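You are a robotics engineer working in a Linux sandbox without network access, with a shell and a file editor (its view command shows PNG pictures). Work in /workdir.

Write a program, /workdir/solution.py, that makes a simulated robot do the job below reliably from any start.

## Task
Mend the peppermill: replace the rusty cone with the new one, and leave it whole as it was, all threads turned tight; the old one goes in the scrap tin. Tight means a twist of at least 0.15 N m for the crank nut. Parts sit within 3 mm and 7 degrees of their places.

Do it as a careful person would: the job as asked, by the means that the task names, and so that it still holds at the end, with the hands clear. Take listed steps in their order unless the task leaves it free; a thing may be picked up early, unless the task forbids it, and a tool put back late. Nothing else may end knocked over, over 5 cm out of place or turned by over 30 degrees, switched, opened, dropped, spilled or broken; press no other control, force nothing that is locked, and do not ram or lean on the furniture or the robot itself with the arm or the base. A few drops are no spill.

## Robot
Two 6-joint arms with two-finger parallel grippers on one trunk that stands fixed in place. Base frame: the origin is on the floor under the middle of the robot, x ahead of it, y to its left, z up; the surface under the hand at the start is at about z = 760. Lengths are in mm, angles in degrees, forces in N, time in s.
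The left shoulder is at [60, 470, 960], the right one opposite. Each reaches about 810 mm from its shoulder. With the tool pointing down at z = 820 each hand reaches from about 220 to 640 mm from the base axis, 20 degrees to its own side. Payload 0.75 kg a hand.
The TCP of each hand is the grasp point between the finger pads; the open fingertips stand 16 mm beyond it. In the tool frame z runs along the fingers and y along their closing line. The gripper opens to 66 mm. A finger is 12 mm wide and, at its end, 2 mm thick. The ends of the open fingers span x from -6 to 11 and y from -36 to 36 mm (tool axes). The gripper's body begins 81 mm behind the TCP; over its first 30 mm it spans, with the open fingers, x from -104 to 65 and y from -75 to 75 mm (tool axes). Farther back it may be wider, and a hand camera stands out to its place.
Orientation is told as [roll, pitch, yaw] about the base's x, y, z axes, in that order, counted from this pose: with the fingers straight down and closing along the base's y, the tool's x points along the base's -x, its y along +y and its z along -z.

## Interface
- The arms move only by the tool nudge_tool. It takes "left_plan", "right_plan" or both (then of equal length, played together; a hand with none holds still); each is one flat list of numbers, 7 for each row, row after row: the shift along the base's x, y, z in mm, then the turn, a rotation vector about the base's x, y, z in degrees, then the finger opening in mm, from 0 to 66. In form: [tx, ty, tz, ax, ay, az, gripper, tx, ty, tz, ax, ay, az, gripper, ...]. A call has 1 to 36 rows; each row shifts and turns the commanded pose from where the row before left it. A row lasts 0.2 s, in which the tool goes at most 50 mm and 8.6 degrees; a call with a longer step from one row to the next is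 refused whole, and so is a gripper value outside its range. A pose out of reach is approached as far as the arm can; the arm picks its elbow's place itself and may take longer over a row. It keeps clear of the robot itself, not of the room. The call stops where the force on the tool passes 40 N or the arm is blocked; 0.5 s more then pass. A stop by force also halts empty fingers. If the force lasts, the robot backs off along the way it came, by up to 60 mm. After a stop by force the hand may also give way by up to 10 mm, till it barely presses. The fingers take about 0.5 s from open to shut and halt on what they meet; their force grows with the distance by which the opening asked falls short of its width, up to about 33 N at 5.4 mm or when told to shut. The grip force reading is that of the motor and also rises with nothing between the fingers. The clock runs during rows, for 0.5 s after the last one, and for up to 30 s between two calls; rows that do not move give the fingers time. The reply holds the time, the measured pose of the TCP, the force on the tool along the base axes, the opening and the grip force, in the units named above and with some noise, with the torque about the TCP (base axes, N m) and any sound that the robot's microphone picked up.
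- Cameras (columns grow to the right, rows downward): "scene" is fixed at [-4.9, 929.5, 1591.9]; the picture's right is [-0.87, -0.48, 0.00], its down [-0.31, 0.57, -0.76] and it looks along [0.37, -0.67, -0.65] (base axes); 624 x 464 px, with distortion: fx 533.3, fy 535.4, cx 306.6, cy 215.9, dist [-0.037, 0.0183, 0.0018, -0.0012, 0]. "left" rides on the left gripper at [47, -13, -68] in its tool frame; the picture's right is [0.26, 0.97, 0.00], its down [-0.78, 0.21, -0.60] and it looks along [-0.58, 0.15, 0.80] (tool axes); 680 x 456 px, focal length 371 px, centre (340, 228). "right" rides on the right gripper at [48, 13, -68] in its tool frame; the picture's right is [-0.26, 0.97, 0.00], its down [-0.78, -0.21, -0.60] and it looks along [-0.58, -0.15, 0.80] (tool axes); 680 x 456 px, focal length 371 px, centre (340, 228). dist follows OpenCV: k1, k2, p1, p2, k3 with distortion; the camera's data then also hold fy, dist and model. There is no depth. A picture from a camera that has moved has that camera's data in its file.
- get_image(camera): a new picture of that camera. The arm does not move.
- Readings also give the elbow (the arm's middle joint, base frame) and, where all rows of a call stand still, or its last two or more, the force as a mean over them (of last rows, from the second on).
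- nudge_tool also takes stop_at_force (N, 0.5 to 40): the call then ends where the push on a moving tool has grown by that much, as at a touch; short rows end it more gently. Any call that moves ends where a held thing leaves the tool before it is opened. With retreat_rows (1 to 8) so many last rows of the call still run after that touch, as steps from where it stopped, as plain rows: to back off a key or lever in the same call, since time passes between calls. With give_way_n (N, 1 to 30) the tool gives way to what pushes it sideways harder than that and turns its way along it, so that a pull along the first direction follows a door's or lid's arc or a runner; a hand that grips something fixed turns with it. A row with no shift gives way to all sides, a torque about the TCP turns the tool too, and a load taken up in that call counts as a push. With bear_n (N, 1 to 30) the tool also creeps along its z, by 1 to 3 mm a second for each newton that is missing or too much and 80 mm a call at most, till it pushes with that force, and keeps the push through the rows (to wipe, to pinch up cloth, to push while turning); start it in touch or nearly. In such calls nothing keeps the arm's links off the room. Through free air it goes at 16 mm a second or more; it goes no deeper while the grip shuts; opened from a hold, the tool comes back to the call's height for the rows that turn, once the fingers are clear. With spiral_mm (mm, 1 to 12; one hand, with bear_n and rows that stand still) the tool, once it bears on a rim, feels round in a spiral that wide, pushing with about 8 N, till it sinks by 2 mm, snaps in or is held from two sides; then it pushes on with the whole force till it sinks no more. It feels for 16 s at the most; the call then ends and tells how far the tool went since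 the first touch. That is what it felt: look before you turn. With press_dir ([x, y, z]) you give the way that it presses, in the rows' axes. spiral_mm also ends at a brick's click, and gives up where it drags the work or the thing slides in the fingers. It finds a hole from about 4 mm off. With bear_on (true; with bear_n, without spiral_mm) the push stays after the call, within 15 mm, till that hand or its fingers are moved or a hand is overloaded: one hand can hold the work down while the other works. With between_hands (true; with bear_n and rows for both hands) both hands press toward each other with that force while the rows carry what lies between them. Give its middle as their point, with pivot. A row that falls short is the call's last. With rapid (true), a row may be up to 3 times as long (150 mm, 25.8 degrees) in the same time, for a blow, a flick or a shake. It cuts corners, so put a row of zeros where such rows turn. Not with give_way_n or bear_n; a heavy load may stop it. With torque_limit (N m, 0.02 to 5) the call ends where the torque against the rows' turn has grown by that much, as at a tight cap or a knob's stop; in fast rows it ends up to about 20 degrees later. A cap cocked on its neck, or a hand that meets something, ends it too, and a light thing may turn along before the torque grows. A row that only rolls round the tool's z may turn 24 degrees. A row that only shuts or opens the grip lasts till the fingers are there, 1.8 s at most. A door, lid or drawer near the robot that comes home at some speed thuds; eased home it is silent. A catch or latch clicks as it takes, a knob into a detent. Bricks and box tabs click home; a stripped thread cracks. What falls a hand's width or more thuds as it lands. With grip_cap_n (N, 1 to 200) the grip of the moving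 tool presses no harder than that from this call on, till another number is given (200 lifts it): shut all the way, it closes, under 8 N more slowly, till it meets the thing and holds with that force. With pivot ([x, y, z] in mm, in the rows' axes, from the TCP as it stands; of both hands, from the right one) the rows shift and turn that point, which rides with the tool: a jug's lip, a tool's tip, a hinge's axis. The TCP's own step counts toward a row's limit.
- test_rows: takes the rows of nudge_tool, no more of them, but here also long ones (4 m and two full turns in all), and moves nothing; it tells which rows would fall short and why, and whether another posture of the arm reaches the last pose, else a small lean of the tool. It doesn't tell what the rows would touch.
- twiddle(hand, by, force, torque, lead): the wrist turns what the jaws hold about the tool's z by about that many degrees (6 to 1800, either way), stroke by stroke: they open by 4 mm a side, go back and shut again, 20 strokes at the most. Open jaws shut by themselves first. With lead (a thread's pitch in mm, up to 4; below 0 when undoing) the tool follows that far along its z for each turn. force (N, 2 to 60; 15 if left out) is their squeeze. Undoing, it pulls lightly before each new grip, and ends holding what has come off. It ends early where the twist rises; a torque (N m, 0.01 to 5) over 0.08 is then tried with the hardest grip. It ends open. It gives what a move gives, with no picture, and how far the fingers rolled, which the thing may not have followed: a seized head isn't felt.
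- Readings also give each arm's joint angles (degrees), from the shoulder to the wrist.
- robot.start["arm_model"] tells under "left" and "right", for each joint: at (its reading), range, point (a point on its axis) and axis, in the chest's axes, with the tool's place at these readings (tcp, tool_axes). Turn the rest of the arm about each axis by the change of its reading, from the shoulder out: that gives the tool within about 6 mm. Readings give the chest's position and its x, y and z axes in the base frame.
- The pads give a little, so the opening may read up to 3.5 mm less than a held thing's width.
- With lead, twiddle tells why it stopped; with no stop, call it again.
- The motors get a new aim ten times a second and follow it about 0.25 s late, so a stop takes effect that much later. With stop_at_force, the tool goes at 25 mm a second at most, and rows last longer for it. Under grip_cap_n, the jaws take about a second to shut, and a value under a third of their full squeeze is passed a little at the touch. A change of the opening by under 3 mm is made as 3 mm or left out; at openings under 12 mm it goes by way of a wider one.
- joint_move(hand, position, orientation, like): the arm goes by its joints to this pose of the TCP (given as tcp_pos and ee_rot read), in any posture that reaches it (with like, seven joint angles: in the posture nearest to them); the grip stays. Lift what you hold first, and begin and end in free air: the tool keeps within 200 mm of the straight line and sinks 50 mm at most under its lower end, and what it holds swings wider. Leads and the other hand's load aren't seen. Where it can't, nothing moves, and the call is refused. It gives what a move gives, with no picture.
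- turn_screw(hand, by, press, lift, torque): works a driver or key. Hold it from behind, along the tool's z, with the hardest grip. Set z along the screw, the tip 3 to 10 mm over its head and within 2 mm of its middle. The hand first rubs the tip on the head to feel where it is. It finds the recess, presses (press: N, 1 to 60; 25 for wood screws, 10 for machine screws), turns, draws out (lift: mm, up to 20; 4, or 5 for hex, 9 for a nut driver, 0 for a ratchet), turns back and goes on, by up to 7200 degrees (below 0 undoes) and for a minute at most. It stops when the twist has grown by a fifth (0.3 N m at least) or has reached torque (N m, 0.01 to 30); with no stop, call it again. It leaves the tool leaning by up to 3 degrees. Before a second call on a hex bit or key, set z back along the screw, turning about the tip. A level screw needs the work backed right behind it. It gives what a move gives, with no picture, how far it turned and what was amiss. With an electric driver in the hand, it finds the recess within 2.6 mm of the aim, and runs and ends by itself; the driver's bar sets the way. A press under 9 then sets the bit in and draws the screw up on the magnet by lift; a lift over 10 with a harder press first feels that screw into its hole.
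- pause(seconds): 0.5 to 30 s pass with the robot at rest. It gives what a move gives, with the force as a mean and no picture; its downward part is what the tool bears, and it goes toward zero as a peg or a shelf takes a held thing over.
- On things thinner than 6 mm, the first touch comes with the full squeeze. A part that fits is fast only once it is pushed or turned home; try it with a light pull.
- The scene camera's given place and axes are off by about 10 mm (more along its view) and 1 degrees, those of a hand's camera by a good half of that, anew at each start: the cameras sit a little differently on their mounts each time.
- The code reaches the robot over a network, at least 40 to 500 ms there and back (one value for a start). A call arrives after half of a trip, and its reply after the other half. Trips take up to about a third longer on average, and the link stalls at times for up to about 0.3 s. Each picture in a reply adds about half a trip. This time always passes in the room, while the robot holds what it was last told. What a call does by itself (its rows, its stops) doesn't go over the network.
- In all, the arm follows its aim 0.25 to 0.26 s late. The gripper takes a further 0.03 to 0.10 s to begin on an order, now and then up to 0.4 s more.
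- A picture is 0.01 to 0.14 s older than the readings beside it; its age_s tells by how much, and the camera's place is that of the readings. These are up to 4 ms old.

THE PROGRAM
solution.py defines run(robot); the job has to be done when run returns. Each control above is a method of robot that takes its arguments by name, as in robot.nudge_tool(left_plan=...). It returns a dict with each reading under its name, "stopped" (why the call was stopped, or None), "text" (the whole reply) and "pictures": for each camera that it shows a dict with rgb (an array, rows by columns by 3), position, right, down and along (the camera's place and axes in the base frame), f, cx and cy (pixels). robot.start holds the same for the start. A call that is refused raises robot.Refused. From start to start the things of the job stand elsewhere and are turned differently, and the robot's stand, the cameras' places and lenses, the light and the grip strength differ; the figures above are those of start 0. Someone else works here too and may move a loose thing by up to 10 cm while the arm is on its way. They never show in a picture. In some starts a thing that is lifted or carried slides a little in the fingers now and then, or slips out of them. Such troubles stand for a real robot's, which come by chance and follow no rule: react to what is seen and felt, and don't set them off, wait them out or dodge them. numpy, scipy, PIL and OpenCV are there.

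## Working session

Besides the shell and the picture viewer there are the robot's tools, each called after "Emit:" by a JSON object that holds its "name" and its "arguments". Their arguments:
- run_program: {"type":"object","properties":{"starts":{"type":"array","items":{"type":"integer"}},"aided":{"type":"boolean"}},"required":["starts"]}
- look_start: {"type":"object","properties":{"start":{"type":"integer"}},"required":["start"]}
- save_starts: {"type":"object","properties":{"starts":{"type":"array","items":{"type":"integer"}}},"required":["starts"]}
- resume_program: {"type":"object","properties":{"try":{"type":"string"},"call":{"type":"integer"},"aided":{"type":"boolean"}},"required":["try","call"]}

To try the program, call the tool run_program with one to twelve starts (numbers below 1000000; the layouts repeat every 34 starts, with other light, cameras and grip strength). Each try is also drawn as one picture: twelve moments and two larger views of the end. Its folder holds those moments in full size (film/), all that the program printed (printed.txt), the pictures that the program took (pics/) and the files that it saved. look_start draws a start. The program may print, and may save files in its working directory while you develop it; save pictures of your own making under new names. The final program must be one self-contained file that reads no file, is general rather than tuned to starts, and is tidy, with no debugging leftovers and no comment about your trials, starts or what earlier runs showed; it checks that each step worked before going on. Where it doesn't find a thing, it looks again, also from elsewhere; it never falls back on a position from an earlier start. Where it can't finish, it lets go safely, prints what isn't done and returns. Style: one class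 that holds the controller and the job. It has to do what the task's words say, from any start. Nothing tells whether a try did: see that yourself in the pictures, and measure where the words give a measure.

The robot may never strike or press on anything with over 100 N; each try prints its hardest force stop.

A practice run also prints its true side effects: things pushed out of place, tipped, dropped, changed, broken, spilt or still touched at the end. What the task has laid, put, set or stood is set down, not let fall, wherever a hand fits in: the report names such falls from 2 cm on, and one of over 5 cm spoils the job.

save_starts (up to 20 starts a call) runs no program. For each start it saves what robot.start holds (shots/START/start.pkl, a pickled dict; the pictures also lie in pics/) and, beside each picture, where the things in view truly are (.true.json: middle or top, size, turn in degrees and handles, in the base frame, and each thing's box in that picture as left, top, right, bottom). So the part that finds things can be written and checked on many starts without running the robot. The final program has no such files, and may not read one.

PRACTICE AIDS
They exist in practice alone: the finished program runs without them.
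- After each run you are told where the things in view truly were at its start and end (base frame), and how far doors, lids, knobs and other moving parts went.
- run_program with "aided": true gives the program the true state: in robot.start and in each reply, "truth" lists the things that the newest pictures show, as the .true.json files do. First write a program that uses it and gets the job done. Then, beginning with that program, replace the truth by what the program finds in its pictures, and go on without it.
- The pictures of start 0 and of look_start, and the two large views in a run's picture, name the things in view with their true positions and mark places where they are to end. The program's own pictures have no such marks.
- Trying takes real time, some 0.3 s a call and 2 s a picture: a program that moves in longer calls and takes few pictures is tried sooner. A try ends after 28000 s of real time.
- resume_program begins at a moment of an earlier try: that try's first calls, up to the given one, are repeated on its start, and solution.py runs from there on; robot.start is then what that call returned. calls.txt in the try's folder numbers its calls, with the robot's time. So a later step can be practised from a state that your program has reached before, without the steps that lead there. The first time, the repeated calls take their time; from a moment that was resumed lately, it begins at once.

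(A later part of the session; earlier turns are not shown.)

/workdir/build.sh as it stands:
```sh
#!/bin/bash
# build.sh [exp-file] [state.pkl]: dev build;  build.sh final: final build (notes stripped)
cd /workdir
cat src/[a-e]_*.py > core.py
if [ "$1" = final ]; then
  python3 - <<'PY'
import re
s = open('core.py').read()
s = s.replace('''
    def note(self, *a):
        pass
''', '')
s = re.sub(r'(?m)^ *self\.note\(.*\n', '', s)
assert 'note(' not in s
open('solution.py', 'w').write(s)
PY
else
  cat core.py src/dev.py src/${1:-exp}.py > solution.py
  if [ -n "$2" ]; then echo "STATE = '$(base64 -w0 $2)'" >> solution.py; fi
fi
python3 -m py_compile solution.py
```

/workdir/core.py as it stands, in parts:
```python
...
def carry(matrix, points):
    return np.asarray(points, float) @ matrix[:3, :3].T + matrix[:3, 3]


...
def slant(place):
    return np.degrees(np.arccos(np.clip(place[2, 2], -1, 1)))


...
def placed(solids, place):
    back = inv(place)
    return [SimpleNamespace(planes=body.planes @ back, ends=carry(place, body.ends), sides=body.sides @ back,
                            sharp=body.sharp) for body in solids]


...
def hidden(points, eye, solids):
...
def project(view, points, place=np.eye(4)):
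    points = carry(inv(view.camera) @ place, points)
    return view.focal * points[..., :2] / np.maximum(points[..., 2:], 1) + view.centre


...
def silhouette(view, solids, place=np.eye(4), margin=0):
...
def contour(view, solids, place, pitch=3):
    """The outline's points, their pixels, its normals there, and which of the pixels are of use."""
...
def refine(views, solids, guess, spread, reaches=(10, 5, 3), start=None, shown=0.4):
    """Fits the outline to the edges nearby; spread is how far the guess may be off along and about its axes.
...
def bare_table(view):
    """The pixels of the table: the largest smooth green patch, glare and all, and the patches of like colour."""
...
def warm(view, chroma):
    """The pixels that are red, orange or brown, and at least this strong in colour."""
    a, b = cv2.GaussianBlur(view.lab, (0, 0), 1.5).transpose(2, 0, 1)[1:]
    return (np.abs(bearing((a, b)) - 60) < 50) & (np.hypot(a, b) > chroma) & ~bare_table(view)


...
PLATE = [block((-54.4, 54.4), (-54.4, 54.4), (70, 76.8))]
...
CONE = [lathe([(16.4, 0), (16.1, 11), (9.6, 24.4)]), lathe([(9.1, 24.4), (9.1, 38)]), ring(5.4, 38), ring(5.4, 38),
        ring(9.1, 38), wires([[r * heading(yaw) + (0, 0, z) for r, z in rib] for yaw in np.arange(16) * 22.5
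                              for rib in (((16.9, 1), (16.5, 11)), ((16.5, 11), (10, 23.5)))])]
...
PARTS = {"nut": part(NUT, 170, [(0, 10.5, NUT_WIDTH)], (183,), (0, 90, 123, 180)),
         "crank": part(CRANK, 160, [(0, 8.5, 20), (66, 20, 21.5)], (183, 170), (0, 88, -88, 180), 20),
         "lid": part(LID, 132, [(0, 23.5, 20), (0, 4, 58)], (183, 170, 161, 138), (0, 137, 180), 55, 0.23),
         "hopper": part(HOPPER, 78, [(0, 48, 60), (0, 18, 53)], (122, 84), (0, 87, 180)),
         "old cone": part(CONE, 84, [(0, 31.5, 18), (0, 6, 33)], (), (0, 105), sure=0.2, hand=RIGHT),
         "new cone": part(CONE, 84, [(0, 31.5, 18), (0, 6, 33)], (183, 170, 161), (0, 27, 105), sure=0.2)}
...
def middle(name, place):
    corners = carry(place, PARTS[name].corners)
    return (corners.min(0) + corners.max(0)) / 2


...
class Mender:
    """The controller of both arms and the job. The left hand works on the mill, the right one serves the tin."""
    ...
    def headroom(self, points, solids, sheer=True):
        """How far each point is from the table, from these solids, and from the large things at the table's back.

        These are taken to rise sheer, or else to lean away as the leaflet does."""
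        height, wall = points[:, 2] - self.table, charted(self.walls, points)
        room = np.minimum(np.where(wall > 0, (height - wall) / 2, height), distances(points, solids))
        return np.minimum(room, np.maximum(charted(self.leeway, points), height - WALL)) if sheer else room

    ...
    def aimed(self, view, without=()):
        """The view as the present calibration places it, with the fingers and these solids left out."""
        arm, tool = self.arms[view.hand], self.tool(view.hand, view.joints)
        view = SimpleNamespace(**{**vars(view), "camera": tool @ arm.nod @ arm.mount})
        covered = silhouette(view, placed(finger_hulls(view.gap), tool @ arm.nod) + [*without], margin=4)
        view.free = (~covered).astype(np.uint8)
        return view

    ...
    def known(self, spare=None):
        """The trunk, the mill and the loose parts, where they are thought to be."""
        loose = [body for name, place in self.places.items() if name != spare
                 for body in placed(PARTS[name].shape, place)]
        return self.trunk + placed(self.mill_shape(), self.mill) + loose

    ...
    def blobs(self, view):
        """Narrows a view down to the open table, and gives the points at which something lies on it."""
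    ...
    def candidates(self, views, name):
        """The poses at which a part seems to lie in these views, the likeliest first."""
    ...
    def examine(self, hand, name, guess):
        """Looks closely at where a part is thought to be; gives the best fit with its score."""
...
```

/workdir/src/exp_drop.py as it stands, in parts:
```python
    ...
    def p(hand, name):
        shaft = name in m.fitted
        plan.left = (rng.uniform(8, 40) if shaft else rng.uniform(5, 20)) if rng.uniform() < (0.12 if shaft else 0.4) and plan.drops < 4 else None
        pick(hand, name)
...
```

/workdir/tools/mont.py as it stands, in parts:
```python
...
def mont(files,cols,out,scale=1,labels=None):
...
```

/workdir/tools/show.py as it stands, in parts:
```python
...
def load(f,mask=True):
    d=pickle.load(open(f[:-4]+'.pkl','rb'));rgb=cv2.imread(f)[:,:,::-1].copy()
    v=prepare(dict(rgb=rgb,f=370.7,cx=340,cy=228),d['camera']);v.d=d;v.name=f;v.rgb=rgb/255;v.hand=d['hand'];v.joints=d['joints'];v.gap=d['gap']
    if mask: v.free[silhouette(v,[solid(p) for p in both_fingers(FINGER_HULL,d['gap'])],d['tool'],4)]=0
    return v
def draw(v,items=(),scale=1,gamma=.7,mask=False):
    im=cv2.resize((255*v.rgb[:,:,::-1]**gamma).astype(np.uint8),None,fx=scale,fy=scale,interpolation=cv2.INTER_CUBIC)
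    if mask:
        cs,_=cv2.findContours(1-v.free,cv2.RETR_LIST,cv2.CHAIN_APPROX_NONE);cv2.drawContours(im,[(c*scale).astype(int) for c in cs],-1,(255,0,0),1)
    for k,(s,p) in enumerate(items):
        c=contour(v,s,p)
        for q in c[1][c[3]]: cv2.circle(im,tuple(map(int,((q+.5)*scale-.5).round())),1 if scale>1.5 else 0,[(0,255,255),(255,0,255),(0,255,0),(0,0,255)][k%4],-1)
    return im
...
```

```bash
cd /workdir && cat src/b_shapes.py
```

```text
# A thing is modelled as a list of convex solids, whose outline is fitted to the edges in a picture.

SCORE = itemgetter(0)
NEAREST = 15


def solid(points):
    hull = ConvexHull(points)
    first, second = np.repeat(np.arange(len(hull.simplices)), 3), hull.neighbors.ravel()
    ends = hull.simplices[:, [[1, 2], [0, 2], [0, 1]]].reshape(-1, 2)
    bend = np.sum(hull.equations[first, :3] * hull.equations[second, :3], axis=1)
    keep = (first < second) & (bend < 0.9999)
    return SimpleNamespace(planes=np.unique(hull.equations.round(5), axis=0), ends=hull.points[ends[keep]],
                           sides=hull.equations[np.stack([first, second], 1)[keep]], sharp=bend[keep] < 0.8)


def lathe(profile, x=0.0, y=0.0, facets=40):
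    arc = np.linspace(0, 2 * np.pi, facets, endpoint=False)
    return solid([(x + r * np.cos(a), y + r * np.sin(a), z) for r, z in profile for a in arc])


def block(xs, ys, zs):
    return solid([(x, y, z) for x in xs for y in ys for z in zs])


def wires(segments):
    """Bare edges that are seen from every side and hide nothing."""
    sides = np.tile([[0, 0, 0, 1.0], [0, 0, 0, -1.0]], (len(segments), 1, 1))
    return SimpleNamespace(planes=sides[0, :1], ends=np.array(segments, float), sides=sides,
                           sharp=np.zeros(len(segments), bool))


def ring(radius, z, x=0.0, y=0.0, sides=32):
    arc = np.linspace(0, 2 * np.pi, sides + 1) + np.pi / 4
    points = np.stack([x + radius * np.cos(arc), y + radius * np.sin(arc), z + 0 * arc], 1)
    return wires(np.stack([points[:-1], points[1:]], 1))


def placed(solids, place):
    back = inv(place)
    return [SimpleNamespace(planes=body.planes @ back, ends=carry(place, body.ends), sides=body.sides @ back,
                            sharp=body.sharp) for body in solids]


def distances(points, solids):
    """No more than each point's distance from the nearest solid; below zero inside one."""
    return np.min([(points @ body.planes[:, :3].T + body.planes[:, 3]).max(1)
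                   for body in solids if len(body.planes) > 1], axis=0)


def hidden(points, eye, solids):
    covered = np.zeros(len(points), bool)
    for body in solids:
        normals, offsets = body.planes[:, :3], body.planes[:, 3] + 0.4
        here, there = points @ normals.T + offsets, eye @ normals.T + offsets
        crossing = here / (here - there + 1e-12)
        enter = np.where(here > 0, np.where(there > 0, 2, crossing), 0).max(1)
        leave = np.where((here <= 0) & (there > 0), crossing, 1).min(1)
        covered |= enter < leave
    return covered


def outline(solids, eye, spacing):
    """Evenly spaced points, with their tangents, on the silhouettes and creases that the eye sees."""
    points, tangents = [], []
    for body in solids:
        facing = body.sides @ np.append(eye, 1) > 0
        shown = (facing[:, 0] != facing[:, 1]) | (facing.all(1) & body.sharp)
        starts, stops = body.ends[shown].transpose(1, 0, 2)
        length = norm(stops - starts, axis=1)
        count = np.diff(np.round(np.append(0, np.cumsum(length)) / spacing)).astype(int)
        edge = np.repeat(np.arange(len(starts)), count)
        share = (np.arange(len(edge)) - np.repeat(np.cumsum(count) - count, count) + 0.5) / count[edge]
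        points.append(starts[edge] + (stops - starts)[edge] * share[:, None])
        tangents.append(((stops - starts) / length[:, None])[edge])
    points, tangents = np.vstack(points), np.vstack(tangents)
    seen = ~hidden(points, eye, solids)
    return points[seen], tangents[seen]


def prepare(picture, camera):
    """A view: the picture's colours and their slopes, the camera's pose, and which pixels are of use."""
    rgb = np.asarray(picture["rgb"], np.float32) / 255
    lab = cv2.cvtColor(rgb ** 0.8, cv2.COLOR_RGB2Lab)
    smooth = cv2.GaussianBlur(lab * np.float32([1, 1.4, 1.4]), (0, 0), 0.9)
    return SimpleNamespace(picture=picture, lab=lab, camera=camera, focal=picture["f"],
                           slopes=[cv2.Sobel(smooth, -1, dx, 1 - dx, scale=1 / 8) for dx in (1, 0)],
                           centre=np.array([picture["cx"], picture["cy"]]) - 0.5,
                           free=np.ones(lab.shape[:2], np.uint8))


def project(view, points, place=np.eye(4)):
    points = carry(inv(view.camera) @ place, points)
    return view.focal * points[..., :2] / np.maximum(points[..., 2:], 1) + view.centre


def ray(view, pixel):
    direction = (pixel - view.centre) / view.focal @ view.camera[:3, :2].T + view.camera[:3, 2]
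    return direction / norm(direction, axis=-1, keepdims=True)


def on_level(view, pixel, height):
    direction = ray(view, pixel)
    return view.camera[:3, 3] + direction * (height - view.camera[2, 3]) / np.minimum(direction[..., 2:], -0.05)


def sample(image, pixels):
    pixels = pixels.astype(np.float32)
    return cv2.remap(image, pixels[..., 0], pixels[..., 1], cv2.INTER_LINEAR)


def silhouette(view, solids, place=np.eye(4), margin=0):
    mask = np.zeros(view.free.shape, np.uint8)
    for body in solids:
        ends = carry(inv(view.camera) @ place, body.ends)
        ends = ends[(ends[..., 2] > NEAREST).any(1)]
        if len(ends):
            way = ends[:, ::-1] - ends
            ends += way * np.maximum(NEAREST - ends[..., 2:], 0) / (np.abs(way[..., 2:]) + 1e-9)
            pixels = project(view, ends.reshape(-1, 3), view.camera)
            cv2.fillConvexPoly(mask, cv2.convexHull(pixels.round().astype(np.int32)), 1)
    return cv2.dilate(mask, np.ones((2 * margin + 1,) * 2)) > 0


def contour(view, solids, place, pitch=3):
    """The outline's points, their pixels, its normals there, and which of the pixels are of use."""
    eye = carry(inv(place), view.camera[:3, 3])
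    points, tangents = outline(solids, eye, pitch * norm(eye) / view.focal)
    pixels = project(view, points, place)
    ahead = project(view, points + 0.1 * tangents, place) - pixels
    normals = ahead[:, ::-1] * [1, -1] / (norm(ahead, axis=1, keepdims=True) + 1e-9)
    usable = ((pixels > 3) & (pixels < np.array(view.free.shape[::-1]) - 4)).all(1)
    usable[usable] = view.free[tuple(pixels[usable].round().astype(int).T[::-1])] > 0
    return points, pixels, normals, usable


def edge_peaks(view, pixels, normals, reach):
    """Where edges cross each normal of the outline, and how strong they are."""
    steps = np.arange(-reach - 1, reach + 2.0)
    line = pixels[:, None] + steps[:, None] * normals[:, None]
    gx, gy = (sample(slope, line) for slope in view.slopes)
    nx, ny = normals[:, None, :1], normals[:, None, 1:]
    across, along = norm(gx * nx + gy * ny, axis=-1), norm(gx * ny - gy * nx, axis=-1)
    left, middle, right = across[:, :-2], across[:, 1:-1], across[:, 2:]
    peak = (middle > left) & (middle >= right) & (sample(view.free, line)[:, 1:-1] > 0)
    offset = steps[1:-1] + peak * 0.5 * (left - right) / np.minimum(left + right - 2 * middle, -1e-6)
    strength = np.maximum(middle - 1.5 * along[:, 1:-1] - 0.3, 0) * peak
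    return offset, strength / (strength + 1.5)


def edge_maps(view):
    """For each of twelve directions, the strength of the edges that face that way."""
    gx, gy = view.slopes
    xx, xy, yy = (gx * gx).sum(2), (gx * gy).sum(2), (gy * gy).sum(2)
    steepness = [np.sqrt(np.abs(c * c * xx + 2 * c * s * xy + s * s * yy))
                 for c, s, _ in np.float32([heading(angle) for angle in range(0, 180, 15)])]
    strengths = [np.maximum(steepness[k] - 1.5 * steepness[k - 6] - 0.3, 0) for k in range(12)]
    return np.uint8([255 * cv2.blur(strength / (strength + 1.5), (3, 3)) * view.free for strength in strengths])


def widened(maps, width):
    return np.array([cv2.blur(cv2.dilate(strength, np.ones((width, width))), (width, width)) for strength in maps])


def directions(normals):
    return np.round(bearing(normals.T) / 15).astype(int) % 12


def slide(view, maps, solids, guesses, reach):
    """Slides the outline of each guess over the picture; gives score, guess and the guess swung round the eye
    to where it fits best, the best first."""
    border, side = 2 * reach, 2 * reach + 1
    maps = [np.pad(strength, border) for strength in maps]
    free, eye, found = np.pad(view.free, border).astype(np.float32), view.camera[:3, 3], []
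    for guess in guesses:
        _, pixels, normals, _ = contour(view, solids, guess, 4)
        corners = pixels.round().astype(int) + reach
        inside = ((corners >= 0) & (corners <= np.array(free.shape[::-1]) - side)).all(1)
        if inside.sum() < 10:
            continue
        total, count = np.zeros((2, side, side), np.float32)
        for (x, y), k in zip(corners[inside], directions(normals[inside])):
            total += maps[k][y:y + side, x:x + side]
            count += free[y:y + side, x:x + side]
        scores = total / np.maximum(count, 0.7 * len(pixels))
        shift = np.array(np.unravel_index(scores.argmax(), scores.shape)[::-1]) - reach
        middle = pixels[inside].mean(0)
        swing = turn(np.degrees(np.cross(ray(view, middle), ray(view, middle + shift))))
        found.append((scores.max(), guess, pose(eye - swing @ eye, swing) @ guess))
    return sorted(found, key=SCORE, reverse=True)


def shake(view, ladder, solids, start, spread):
    """Tries a crowd of poses round the start, then ever closer round the best of them."""
    points, _, normals, usable = contour(view, solids, start, 5)
    points, normals = points[usable], normals[usable]
    if len(points) < 8:
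        return start
    middle, best, random = points.mean(0), np.zeros((1, 6)), np.random.default_rng(0)
    for maps, share in zip(ladder, (1, 0.5, 0.25, 0.12)):
        steps = best[random.integers(len(best), size=1000)] + random.normal(size=(1000, 6)) * spread * share
        moved = points + steps[:, None, :3] + np.cross(np.radians(steps[:, None, 3:]), points - middle)
        pixels = project(view, moved, start).round().astype(int).clip(0, np.array(view.free.shape[::-1]) - 1)
        best = steps[np.argsort(-maps[directions(normals), pixels[..., 1], pixels[..., 0]].mean(1))[:15]]
    return shifted(start @ pose(middle), best[0]) @ pose(-middle)


def refine(views, solids, guess, spread, reaches=(10, 5, 3), start=None, shown=0.4):
    """Fits the outline to the edges nearby; spread is how far the guess may be off along and about its axes.

    Gives the mean strength of the edges under the outline, of which at least the share shown counts, and the pose."""
    place = guess if start is None else start
    stiffness = np.diag(1 / np.square(spread))

    def travel(to):
        return np.concatenate([np.sum((project(view, points, to) - pixels) * normals, 1)
                               for view, points, pixels, normals in traces])

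    for reach in reaches:
        contours = [(view, *contour(view, solids, place)) for view in views]
        traces = [(view, points[usable], pixels[usable], normals[usable])
                  for view, points, pixels, normals, usable in contours if usable.sum() > 10]
        if not traces:
            return 0.0, guess
        offset, strength = np.concatenate([edge_peaks(view, *trace, reach) for view, _, *trace in traces], 1)
        slope = np.stack([travel(shifted(place, 0.01 * axis)) for axis in np.eye(6)], 1) / 0.01
        for width in np.geomspace(reach / 2, max(reach / 5, 0.7), 6):
            moved = travel(place)
            pull = strength * np.exp(-0.5 * ((offset - moved[:, None]) / width) ** 2)
            total = pull.sum(1)
            error = (pull * offset).sum(1) / (total + 1e-9) - moved
            weight = total / (total + 0.3) * np.minimum(total, 1) ** 0.5 / (6 * width ** 2)
            away = difference(inv(guess) @ place, np.eye(4))
            place = shifted(place, np.linalg.solve(slope.T * weight @ slope + stiffness,
                                                   slope.T * weight @ error - stiffness @ away))
    return total.sum() / max(len(total), shown * sum(len(entry[1]) for entry in contours)), place


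def locate(view, solids, guesses, reach, spread, keep=3):
    """The best fits, with their scores, within reach pixels of the guesses, the best first."""
    maps, fits = edge_maps(view), []
    ladder = [widened(maps, width) for width in (7, 5, 3, 1)]
    for _, guess, swung in slide(view, maps, solids, guesses, reach)[:keep]:
        start = shake(view, ladder, solids, swung, np.minimum(spread, (3, 3, 7, 8, 8, 8)))
        fits.append(refine([view], solids, pose(start[:3, 3], guess[:3, :3]), spread, (6, 3, 3), start))
    return sorted(fits, key=SCORE, reverse=True) or [(0.0, guesses[0])]


def bare_table(view):
    """The pixels of the table: the largest smooth green patch, glare and all, and the patches of like colour."""
    slope = norm(np.dstack(view.slopes), axis=2)
    smooth = ndimage.binary_opening((slope < max(2, 3 * np.median(slope))) & (view.free > 0), iterations=3)
    patches, count = ndimage.label(smooth)
    labels = np.arange(count + 1)
    green = ndimage.sum(smooth & (view.lab[..., 1] < -4), patches, labels)
    colours = np.transpose([ndimage.mean(view.lab[..., channel], patches, labels) for channel in (1, 2)])
    table = smooth & (norm(colours - colours[green.argmax()], axis=1) < 4)[patches]
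    return table | ndimage.binary_closing(table, iterations=5)


def plain(view, region):
    """The pixels of a region that have its prevailing colour."""
    region, lab = region & (view.free > 0), cv2.GaussianBlur(view.lab, (0, 0), 1.5) * (0.6, 1, 1)
    return region & (norm(lab - np.median(lab[region], axis=0), axis=2) < 9) if region.any() else region


def warm(view, chroma):
    """The pixels that are red, orange or brown, and at least this strong in colour."""
    a, b = cv2.GaussianBlur(view.lab, (0, 0), 1.5).transpose(2, 0, 1)[1:]
    return (np.abs(bearing((a, b)) - 60) < 50) & (np.hypot(a, b) > chroma) & ~bare_table(view)


def covering(view, mask, points, size):
    """The share of a patch of this size round each point that the mask covers in the picture."""
    width = max(int(size * view.focal / np.median(norm(points - view.camera[:3, 3], axis=-1))), 1)
    share = cv2.blur((mask & (view.free > 0)).astype(np.float32), (width, width))
    return sample(share, project(view, points)[None])[0]
```

```bash
cd /workdir && grep -v '^== saved\|mill  0\.[4-9]\|settle' runs/054_start114/log.txt | cut -c1-170 | sed -n '1,400p' | grep -n -i 'cone\|TROUBLE\|INJ\|tin' | cut -c1-170 | head -120; cat tools/show.py; cat tools/mont.py
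```

```text
1:#50 examine new cone 0.32 [510.1 368.  767.5] yaw 71 tilt 32
2:#55 examine new cone 0.34 [509.7 367.9 767.8] yaw 90 tilt 32
3:#58 hover new cone 0.34 [508.9 367.9 769.2] yaw 90 tilt 31
4:#63 closed new cone 0.00 err [ 1.5 -0.6 -0.3 -0.2 -0.7 -0.2] F [4.1, -1.8, 1.3] gap 18.4
5:#65 grip new cone 0.37 [ 1.9 -1.3 -1.2 -1.5  7.3 -1.4]
6:#67 grip new cone 0.37 [ 0.3 -0.5  0.1 -0.2 -0.6 -0.8]
7:#71 down new cone 0.00 err [ 0.9  0.5 -1.4  0.2 -0.1  0.1] F [-5.4, 2.2, 8.8] gap 18.4
49:#293 closed old cone 0.00 err [-0.4  0.3  0.9  0.3 -0.1 -0.2] F [-3.0, 2.7, 0.3] gap 16.8
50:#297 grip old cone 0.32 [-0.3  0.2  1.3 -0.2 -1.3  6.4]
51:#299 grip old cone 0.43 [-0.1  0.3 -0.4 -0.2 -0.1  0.2]
52:#302 down old cone 0.00 err [-0.  -1.3 -0.3 -0.2 -0.1 -0.2] F [0.9, -0.7, 2.5] gap 16.8
53:#311 tin  0.40 [ 434.9 -114.2  756.9] yaw 106 tilt 1
54:#316 examine old cone 0.39 [418.8   1.1 759.2] yaw 29 tilt 1
55:#319 hover old cone 0.36 [418.2   0.4 760.1] yaw 28 tilt 0
56:#332 closed old cone 0.00 err [ 0.3  0.7  3.  -0.3 -0.1  0.1] F [-8.0, -11.0, -0.1] gap 18.0
57:#334 grip old cone 0.38 [-0.5 -0.4  0.1  0.  -0.7  0.6]
58:#336 grip old cone 0.36 [-0.  -0.1  0.3  0.  -0.3 -0.4]
59:#338 INJECTED DROP old cone at [  45.9 -267.    24.4]
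60:#341 TROUBLE injected drop
61:#354 examine old cone 0.31 [ 432.  -108.2  763.6] yaw -1 tilt 1
62:#359 tin  0.47 [ 436.  -113.2  755. ] yaw 106 tilt 3
63:#365 examine new cone 0.26 [341.9 422.5 759.9] yaw -180 tilt 0
64:#368 hover new cone 0.01 [341.8 421.8 759.9] yaw -180 tilt 0
65:#368 TROUBLE the new cone is not where it was
66:#377 examine new cone 0.09 [368.8 402.7 786.4] yaw 126 tilt 101
67:#387 examine new cone 0.32 [343.9 139.4 845.8] yaw 102 tilt 24
68:#390 hover new cone 0.04 [345.  141.7 845.7] yaw 102 tilt 24
69:#390 TROUBLE the new cone is not where it was
70:#399 examine new cone 0.17 [336.7 141.1 849.8] yaw -15 tilt 96
71:#409 examine new cone 0.25 [300.  339.1 759.7] yaw 1 tilt 1
72:#413 examine new cone 0.22 [369.5 128.5 853.2] yaw 177 tilt 27
73:#417 examine new cone 0.18 [ 414.8 -140.5  787.7] yaw -0 tilt 122
74:#429 examine new cone 0.30 [334.5 123.2 852.3] yaw 88 tilt 24
75:#432 hover new cone 0.04 [333.7 124.4 852.5] yaw 88 tilt 24
76:#432 TROUBLE the new cone is not where it was
77:#441 examine new cone 0.18 [355.2 130.4 867.4] yaw -103 tilt 110
78:#451 examine new cone 0.26 [ 431.7 -106.3  760.4] yaw -2 tilt 1
79:#454 hover new cone 0.31 [ 431.4 -105.2  760.7] yaw -2 tilt 0
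80:#461 closed new cone 0.00 err [ 0.4 -1.   1.8 -0.1 -0.2 -0.4] F [3.5, -6.5, -1.6] gap 16.8
81:#463 grip new cone 0.31 [ 1.1 -2.6  2.  -2.8 -3.2  2.1]
82:#466 grip new cone 0.40 [ 0.1 -0.1 -0.2  0.3  0.2 -0. ]
83:#469 down new cone 1.94 err [-0.1 -0.7  1.9 -0.5 -0.2  0.2] F [-5.4, 3.1, 16.4] gap 16.8
84:#477 examine new cone 0.37 [325.7 366.9 760.2] yaw 60 tilt 0
85:#480 hover new cone 0.37 [326.  366.5 760.5] yaw 60 tilt 0
86:#486 closed new cone 0.00 err [ 0.1 -0.4 -0.4  0.1  0.2  0.2] F [-0.2, 0.5, 1.1] gap 16.8
87:#488 grip new cone 0.36 [-0.8 -0.3 -0.7  0.5 -0.4 -0.8]
88:#489 INJECTED DROP new cone at [-40.9 121.1 208.8]
90:#492 TROUBLE injected drop
91:#503 examine new cone 0.37 [329.5 233.2 778.9] yaw 119 tilt 108
92:#506 hover new cone 0.33 [329.5 235.2 779.7] yaw 120 tilt 108
93:#511 closed new cone 0.00 err [-0.3  0.7 -0.   0.   0.1 -0. ] F [2.5, -1.7, 0.5] gap 37.6
94:#513 grip new cone 0.43 [ 0.3 -0.4 -1.4  1.6 -1.4  2.9]
95:#514 INJECTED DROP new cone at [-63.7  80.7 103.6]
96:#517 TROUBLE injected drop
97:#528 examine new cone 0.31 [322.8 223.  778.6] yaw 124 tilt 106
98:#531 hover new cone 0.44 [324.6 224.7 779.1] yaw 124 tilt 106
99:#542 closed new cone 0.00 err [ 0.1  0.5  0.5 -0.   0.   0.3] F [2.4, -1.3, 0.0] gap 37.6
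100:#544 grip new cone 0.40 [ 0.9  0.9 -0.8 -0.1  0.1  0.1]
101:#547 grip new cone 0.39 [-0.2  0.1  0.2  0.3 -0.2  0.2]
102:#549 down new cone 9.41 err [ 5.   2.6  9.4 -0.1 -0.9  0.4] F [1.9, 3.8, 18.4] gap 37.6
103:#549 TROUBLE something is in the way of the new cone
104:#551 grip new cone 0.38 [-0.1  0.1 -0.2  0.7 -0.5 -0.4]
105:#554 down new cone 1.78 err [ 1.8 -0.5  1.8 -0.3 -0.3 -0.2] F [-6.8, 1.2, 13.9] gap 37.6
106:#566 examine new cone 0.38 [295.  397.8 779.5] yaw 117 tilt 108
107:#569 hover new cone 0.36 [295.8 397.1 779. ] yaw 117 tilt 108
108:#574 closed new cone 0.00 err [-0.3 -0.1 -1.2 -0.1 -0.  -0.2] F [4.0, -0.5, 1.3] gap 32.4
109:#576 grip new cone 0.38 [ 0.4 -0.4 -0.8 -0.   0.8  0.9]
110:#578 grip new cone 0.30 [ 1.3  1.5  0.  -2.2  2.3 -0.9]
111:#583 down new cone 0.00 err [ 0.1  1.1  0.9 -0.2  0.1  0.2] F [-3.5, 1.1, 11.6] gap 32.4
112:#591 examine new cone 0.34 [372.  419.2 759.8] yaw -51 tilt 0
113:#594 hover new cone 0.35 [372.2 419.1 760. ] yaw -51 tilt 0
114:#599 closed new cone 0.00 err [-0.4 -0.8 -0.4 -0.1 -0.2 -0.4] F [5.4, -0.1, 1.2] gap 16.8
115:#601 grip new cone 0.33 [-0.6 -1.3 -0.6  0.1 -0.1  4. ]
116:#602 INJECTED DROP new cone at [-13.7 131.6 208.8]
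118:#605 TROUBLE injected drop
119:#616 examine new cone 0.21 [380.6 299.  770.9] yaw -116 tilt 101
120:#626 examine new cone 0.27 [341.7 315.3 778.1] yaw -115 tilt 100
121:#629 hover new cone 0.23 [341.3 316.4 779. ] yaw -115 tilt 101
122:#634 closed new cone 0.00 err [ 0.2 -0.1 -1.2  0.2  0.   0.2] F [1.6, -1.4, 0.4] gap 17.6
123:#636 grip new cone 0.23 [ 1.7  0.5 -1.3 -3.6 -4.2  0.1]
124:#638 grip new cone 0.44 [ -0.1   1.1  -4.8   1.1 -12.6  -0.9]
125:#643 down new cone 0.00 err [-0.7  0.2  0.1 -0.   0.1 -0. ] F [-6.0, 1.7, 5.3] gap 16.8
126:#651 examine new cone 0.36 [362.8 413.9 779.2] yaw 40 tilt 109
127:#654 hover new cone 0.33 [362.  414.4 779. ] yaw 39 tilt 109
128:#664 closed new cone 0.00 err [ 0.4 -0.4 -1.2 -0.2 -0.   0.2] F [-1.8, 0.7, 0.7] gap 18.0
129:#666 grip new cone 0.33 [ -2.1   2.   -1.6  -8.2 -14.7  -2.5]
130:#669 grip new cone 0.31 [ -2.1  -5.4   3.7 -19.3   9.1   7.2]
131:#672 down new cone 0.00 err [ 0.1  2.7  1.4  0.6 -0.1 -0.1] F [-3.7, 2.0, 13.2] gap 17.2
132:#681 examine new cone 0.29 [292.9 348.2 768.6] yaw 164 tilt 35
133:#685 hover new cone 0.28 [293.  348.1 768.8] yaw 166 tilt 35
134:#690 closed new cone 0.00 err [-0.1 -0.2  0.6  0.1 -0.1 -0.2] F [4.0, 1.0, 1.0] gap 16.8
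135:#692 grip new cone 0.40 [-0.4  1.   0.3 -0.4 -0.1 -1. ]
136:#694 grip new cone 0.32 [ 0.1  0.2 -0.1  0.4 -0.   0.8]
137:#695 aimed new cone 0.00 err [-0.   0.4 -0.4  0.2 -0.  -0. ] F [4.5, -3.8, 0.0] gap 16.8
138:#699 lowered new cone 0.00 err [-0.5  1.1  0.4  0.  -0.1 -0.1] F [0.9, -0.8, 8.6] gap 16.8
139:#704 shaft new cone 0.27 [ 0.4  0.1  1.6 -1.   0.4  0.1]
140:#704 shaft new cone 0.27 [-0.1 -0.   1.5 -0.9 -0.2  0.1]
208:     truth peppermill [376 160 851] y-109 t0; new cone [273 323 779] y-146 t0; brass hopper [382 158 868] y-154 t0; hopper lid [382 158 906] y-109 t0; mill crank [369
import sys,pickle,glob; sys.path[:0]=['/workdir','/workdir/tools']
from core import *
from mont import mont
np.set_printoptions(suppress=True,precision=2,linewidth=160)
def load(f,mask=True):
    d=pickle.load(open(f[:-4]+'.pkl','rb'));rgb=cv2.imread(f)[:,:,::-1].copy()
    v=prepare(dict(rgb=rgb,f=370.7,cx=340,cy=228),d['camera']);v.d=d;v.name=f;v.rgb=rgb/255;v.hand=d['hand'];v.joints=d['joints'];v.gap=d['gap']
    if mask: v.free[silhouette(v,[solid(p) for p in both_fingers(FINGER_HULL,d['gap'])],d['tool'],4)]=0
    return v
def draw(v,items=(),scale=1,gamma=.7,mask=False):
    im=cv2.resize((255*v.rgb[:,:,::-1]**gamma).astype(np.uint8),None,fx=scale,fy=scale,interpolation=cv2.INTER_CUBIC)
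    if mask:
        cs,_=cv2.findContours(1-v.free,cv2.RETR_LIST,cv2.CHAIN_APPROX_NONE);cv2.drawContours(im,[(c*scale).astype(int) for c in cs],-1,(255,0,0),1)
    for k,(s,p) in enumerate(items):
        c=contour(v,s,p)
        for q in c[1][c[3]]: cv2.circle(im,tuple(map(int,((q+.5)*scale-.5).round())),1 if scale>1.5 else 0,[(0,255,255),(255,0,255),(0,255,0),(0,0,255)][k%4],-1)
    return im
def millshape(f): return Mender.mill_shape(SimpleNamespace(fitted=f))

def state(f):
    import __main__
    d,n,T=pickle.load(open(f,'rb'));m=Mender(SimpleNamespace(start=pickle.load(open('/workdir/shots/1/start.pkl','rb'))));fresh=m.arms;m.__dict__.update(d);m.T=T
    if 'open' not in d: m.open=ndimage.binary_fill_holes(m.room>0)
    if 'leeway' not in d: m.leeway=CELL*ndimage.distance_transform_edt(~ndimage.binary_opening(m.walls>0,iterations=4))
    for h in fresh:m.arms[h]=SimpleNamespace(**{**vars(fresh[h]),**vars(m.arms[h])})
    return m
def reaim(m,v):
    A=m.arms[v.d['hand']];tool=pose(A.shift)@kinematics(A,v.d['joints']+A.offsets)[0];v.camera=tool@A.mount;v.free[:]=1
    v.free[silhouette(v,[solid(p) for p in both_fingers(FINGER_HULL,v.d['gap'])],tool,4)]=0;return v
import cv2,sys,numpy as np
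def mont(files,cols,out,scale=1,labels=None):
    ims=[cv2.imread(f) if isinstance(f,str) else f for f in files]
    ims=[cv2.resize(i,None,fx=scale,fy=scale,interpolation=cv2.INTER_AREA if scale<1 else cv2.INTER_CUBIC) for i in ims]
    h=max(i.shape[0] for i in ims);w=max(i.shape[1] for i in ims)
    rows=(len(ims)+cols-1)//cols
    M=np.zeros((rows*h,cols*w,3),np.uint8)
    for k,i in enumerate(ims):
        r,c=divmod(k,cols);M[r*h:r*h+i.shape[0],c*w:c*w+i.shape[1]]=i
        l=labels[k] if labels else (files[k][-28:] if isinstance(files[k],str) else str(k))
        cv2.putText(M,str(l),(c*w+4,r*h+14),0,0.45,(0,0,0),3);cv2.putText(M,str(l),(c*w+4,r*h+14),0,0.45,(0,255,255),1)
    cv2.imwrite(out,M)
if __name__=='__main__':
    mont(sys.argv[4:],int(sys.argv[2]),sys.argv[1],float(sys.argv[3]))
```

```bash
cd /workdir && ls runs/054_start114/v3[5-9]*.png runs/054_start114/v4[0-5]*.png | tr '\n' ' '; python3 - <<'E'
import pickle,numpy as np,glob
for n in (363,365,368,375,377,381,385,387,407,409):
    try:
        d=pickle.load(open('runs/054_start114/v%03d.pkl'%n,'rb'))
        t=d['truth'].get('new cone'); print(n,np.round(t['centre']),t['tilt'], np.round(d['mill'][:3,3]))
    except Exception as e: print(n,e)
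E
python3 tools/mont.py v/a.png 3 0.7 runs/054_start114/v36[358].png runs/054_start114/v387.png runs/054_start114/v40[79].png
```

```text
runs/054_start114/v352.png runs/054_start114/v354.png runs/054_start114/v357.png runs/054_start114/v359.png runs/054_start114/v363.png runs/054_start114/v365.png runs/054_start114/v368.png runs/054_start114/v372.png runs/054_start114/v375.png runs/054_start114/v377.png runs/054_start114/v379.png runs/054_start114/v381.png runs/054_start114/v383.png runs/054_start114/v385.png runs/054_start114/v387.png runs/054_start114/v390.png runs/054_start114/v394.png runs/054_start114/v397.png runs/054_start114/v399.png runs/054_start114/v401.png runs/054_start114/v403.png runs/054_start114/v405.png runs/054_start114/v407.png runs/054_start114/v409.png runs/054_start114/v411.png runs/054_start114/v413.png runs/054_start114/v415.png runs/054_start114/v417.png runs/054_start114/v419.png runs/054_start114/v421.png runs/054_start114/v423.png runs/054_start114/v425.png runs/054_start114/v427.png runs/054_start114/v429.png runs/054_start114/v432.png runs/054_start114/v436.png runs/054_start114/v439.png runs/054_start114/v441.png runs/054_start114/v443.png runs/054_start114/v445.png runs/054_start114/v447.png runs/054_start114/v449.png runs/054_start114/v451.png runs/054_start114/v454.png 363 [336. 421. 779.] 0 [388. 155. 758.]
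365 [336. 421. 779.] 0 [388. 155. 758.]
368 [294. 337. 779.] 0 [388. 155. 758.]
375 [294. 337. 779.] 0 [388. 155. 758.]
377 [294. 337. 779.] 0 [388. 155. 758.]
381 [294. 337. 779.] 0 [388. 155. 758.]
385 [294. 337. 779.] 0 [388. 155. 758.]
387 [294. 337. 779.] 0 [388. 155. 758.]
407 [294. 337. 779.] 0 [388. 155. 758.]
409 [294. 337. 779.] 0 [388. 155. 758.]
```

View /workdir/v/a.png

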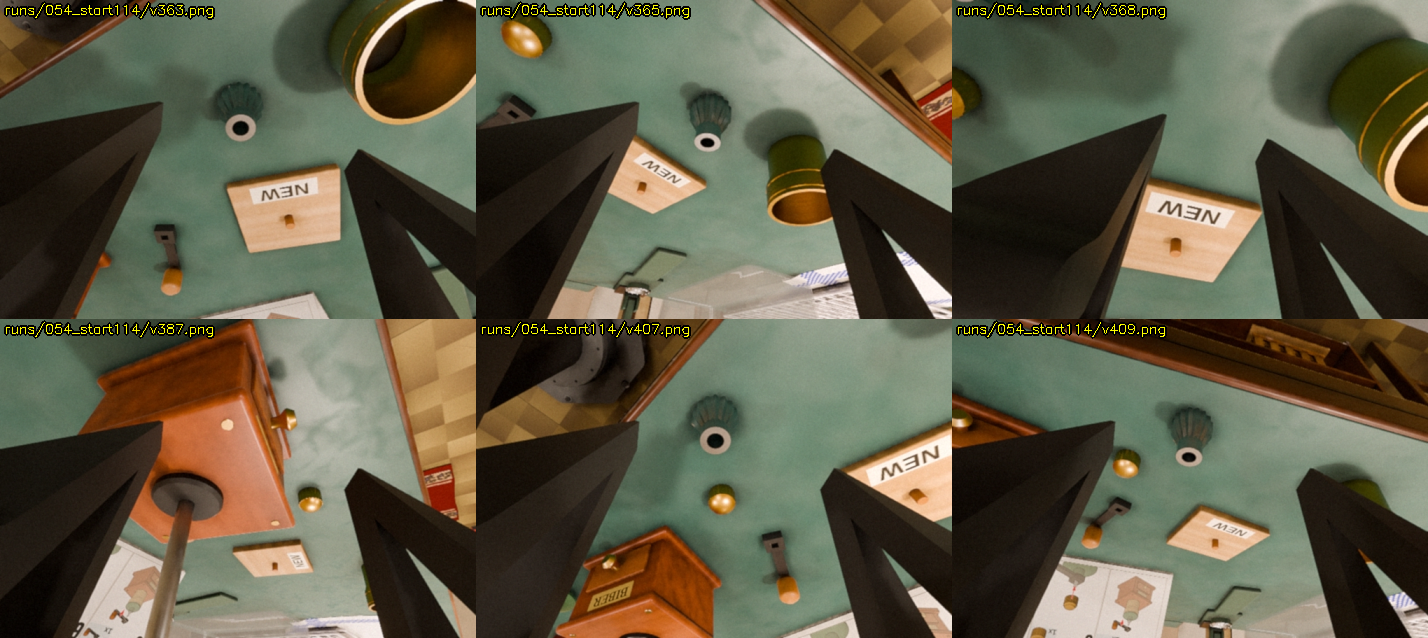

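```bash
cd /workdir && ./build.sh && ls runs/054_start114/state_3[5-9]* && cat > /tmp/t1.py <<'E'
import sys; sys.path[:0]=['/workdir','/workdir/tools']
from show import *
R='/workdir/runs/054_start114/'
m = Mender.__new__(Mender); m.__dict__.update(pickle.load(open(R+'state_368.pkl','rb'))[0])
m.places.pop('new cone')
vs=[load(R+'v%03d.png'%n) for n in (379,381,383)]
ims=[]
for v in vs:
    a=m.aimed(v,m.known('new cone')); b=m.blobs(a); print([np.round(x) for x in b])
    im=draw(a,mask=True); bare=bare_table(a); im[bare]=im[bare]*[1,.7,1]; ims.append(im)
c=m.candidates(vs,'new cone'); print([np.round(p[:3,3]) for p in c])
mont(ims,3,'/workdir/v/a.png',.8)
E
python3 /tmp/t1.py
```

```text
runs/054_start114/state_359.pkl
runs/054_start114/state_368.pkl
runs/054_start114/state_372.pkl
runs/054_start114/state_38.pkl
runs/054_start114/state_390.pkl
runs/054_start114/state_394.pkl
[array([306., 321., 773.])]
[array([307., 332., 773.]), array([261., 211., 773.])]
[array([303., 337., 773.]), array([342., 867., 773.]), array([426., 276., 773.]), array([285., 328., 773.]), array([479., 254., 773.])]
[array([347., 131., 806.]), array([302., 338., 761.]), array([345., 196., 839.])]
```

View /workdir/v/a.png

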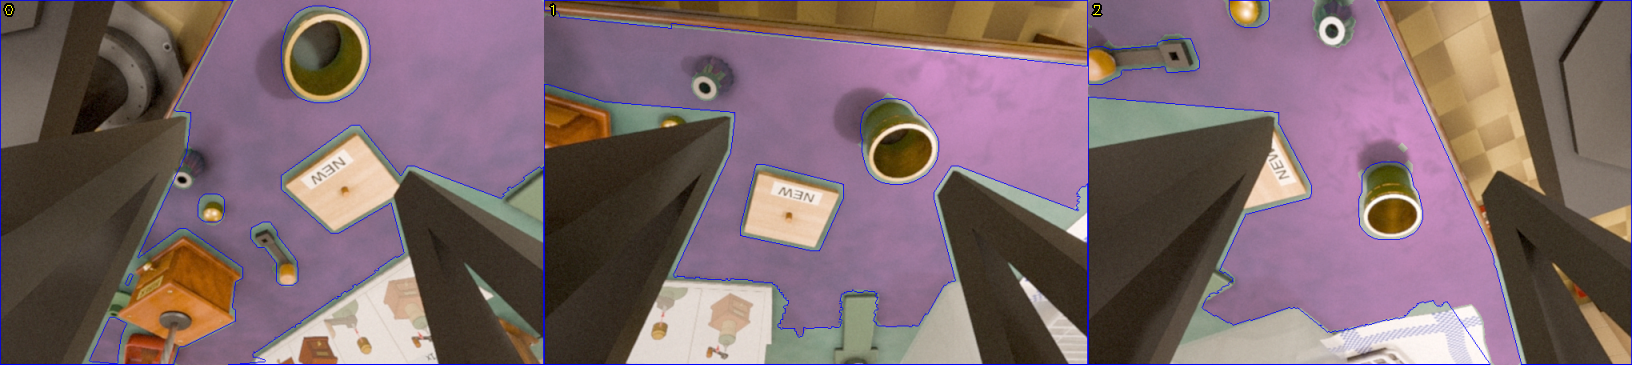

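```bash
cd /workdir && cat > /tmp/t2.py <<'E'
import sys; sys.path[:0]=['/workdir','/workdir/tools']
from show import *
R='/workdir/runs/054_start114/'
m = Mender.__new__(Mender); m.__dict__.update(pickle.load(open(R+'state_368.pkl','rb'))[0])
m.places.pop('new cone')
vs=[load(R+'v%03d.png'%n) for n in (379,381,383)]
c=m.candidates(vs,'new cone')
guess=c[0]; name='new cone'
vs=[load(R+'v%03d.png'%n) for n in (385,387)]
points=carry(guess, PARTS[name].corners[::3]); others=m.known(spare=name)
vs=[m.aimed(v,[b for b in others if hidden(points,v.camera[:3,3],[b]).any()]) for v in vs]
m.close_views=lambda *a: vs
s,p=m.examine('left',name,guess); print(s,p[:3,3],slant(p))
mont([draw(v,[(CONE,p)],mask=True) for v in vs],2,'/workdir/v/a.png',1)
E
python3 /tmp/t2.py; ls runs | sed 's/_.*//' | uniq -c | tail -22 | tr '\n' ' '; df -h /workdir | tail -1
```

```text
0.3618266520324449 [327.76 130.39 851.18] 26.197587985338824
      6 033       6 034       8 035       1 036       6 037       6 038       8 039       8 040       1 041       1 042      10 043      12 044      12 045      10 046       6 047       1 048       1 049       1 050       1 051       1 052       6 053      10 054 /dev/vda        252G   21G   61G  26% /
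```

View /workdir/v/a.png

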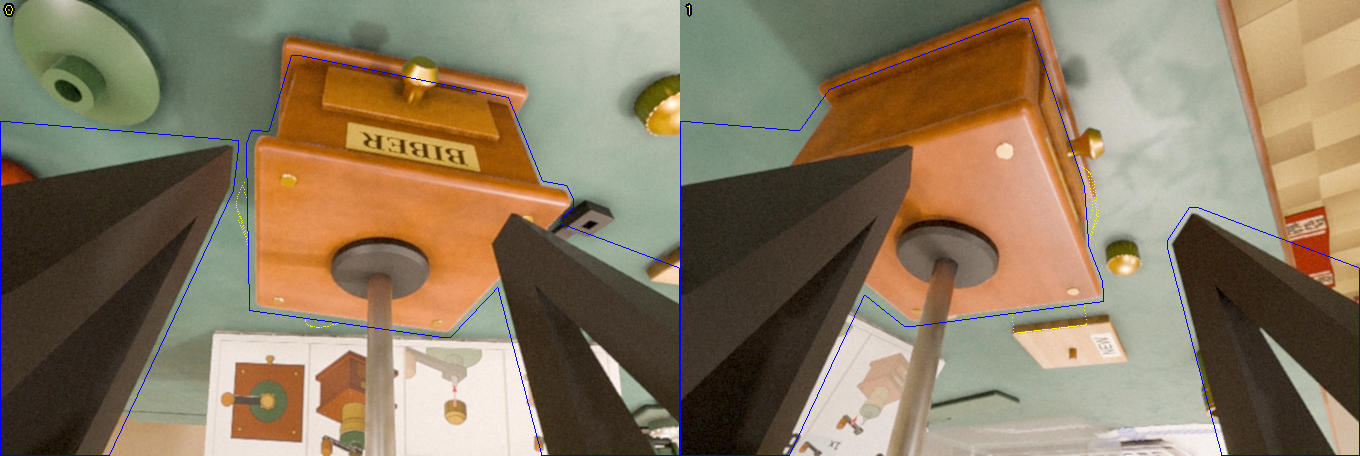

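```bash
cd /workdir && cat >> /tmp/t2.py <<'E'
print(guess[:3,3], slant(guess), m.mill[:3,3])
for v in vs:
    c=contour(v,CONE,p); print(len(c[3]), c[3].sum())
print(refine(vs,CONE,p,(1,1,1,1,1,1),(3,))[0])
print(m.headroom(carry(p, PARTS[name].corners), placed(PLATE,m.mill), False).min())
E
python3 /tmp/t2.py
```

```text
0.3618266520324449 [327.76 130.39 851.18] 26.197587985338824
[346.71 131.29 805.51] 28.126980783885703 [387.98 155.   757.9 ]
699 89
723 306
0.3523945487544947
9.256212913381091
```

```bash
cd /workdir && cat > /tmp/t3.py <<'E'
import sys,re; sys.path[:0]=['/workdir','/workdir/tools']
from show import *
rows=[]
for R in sorted(glob.glob('/workdir/runs/0[345][0-9]_start*/')):
    if int(R.split('/')[-2][:3])<37: continue
    try: L=open(R+'log.txt').read()
    except: continue
    for n,name,s in re.findall(r'#(\d+) hover (\w+ cone) ([\d.]+)',L):
        if float(s)<.2: continue
        for k in (int(n),int(n)-2,int(n)-4):
            f=R+'v%03d.png'%k
            try: v=load(f)
            except Exception as e: continue
            if k==int(n): p=v.d['places'].get(name)
            if p is None: break
            sc,q=refine([v],CONE,p,(2,2,.7,.5,.5,2))
            if sc<.15: continue
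            ins=silhouette(v,CONE,q)&(v.free>0)
            ins=ndimage.binary_erosion(ins,iterations=2)
            if ins.sum()<100: continue
            lab=np.median(v.lab[ins],axis=0)
            rows.append((name,R.split('/')[-2],k,lab,[warm(v,c)[ins].mean() for c in (8,14,20)],q[2,3]-v.d['table'],slant(q),f,q))
pickle.dump(rows,open('/tmp/cones.pkl','wb'))
for name in ('old cone','new cone'):
    r=[x for x in rows if x[0]==name]
    print(name,len(r))
    print(' lab pct',np.percentile([x[3] for x in r],[0,2,10,50,90,98,100],axis=0).T)
    print(' warm pct',np.percentile([x[4] for x in r],[0,2,10,50,90,98,100],axis=0).T)
E
time python3 /tmp/t3.py
```

```text
old cone 86
 lab pct [[27.92 30.7  32.55 39.25 44.08 48.91 55.81]
 [18.39 18.75 20.84 23.17 25.36 26.87 28.09]
 [28.78 28.92 31.14 36.11 39.56 41.05 44.05]]
 warm pct [[0.91 0.91 0.93 0.96 0.98 1.   1.  ]
 [0.88 0.88 0.91 0.94 0.96 1.   1.  ]
 [0.84 0.85 0.88 0.92 0.94 1.   1.  ]]
new cone 137
 lab pct [[ 25.84  26.4   30.62  45.28  61.15  69.59  78.76]
 [-10.61 -10.26  -9.46   1.69  10.34  25.78  28.61]
 [  0.95   1.45   4.59  10.    35.39  40.41  44.39]]
 warm pct [[0.   0.   0.16 0.61 1.   1.   1.  ]
 [0.   0.   0.   0.3  0.92 1.   1.  ]
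 [0.   0.   0.   0.11 0.77 0.99 1.  ]]
real	0m47.242s
user	0m47.285s
sys	0m0.411s
```

```bash
cd /workdir && cat > /tmp/t4.py <<'E'
import sys,re; sys.path[:0]=['/workdir','/workdir/tools']
from show import *
rows=pickle.load(open('/tmp/cones.pkl','rb'))
r=[x for x in rows if x[0]=='new cone' and x[4][2]>.45]
ims=[];lb=[]
for x in r+[x for x in rows if x[0]=='old cone'][::12]:
    v=load(x[7]); c=project(v,middle('new cone',x[8])).astype(int)
    im=np.pad(draw(v,gamma=1),((70,70),(70,70),(0,0)))[c[1]:c[1]+140,c[0]:c[0]+140]
    ims.append(im); lb.append('%s %.2f z%d'%(x[1][:3]+x[1][9:],x[4][2],x[5]))
print(len(r)); mont(ims,9,'/workdir/v/a.png',1.2,lb)
E
python3 /tmp/t4.py
```

```text
42
```

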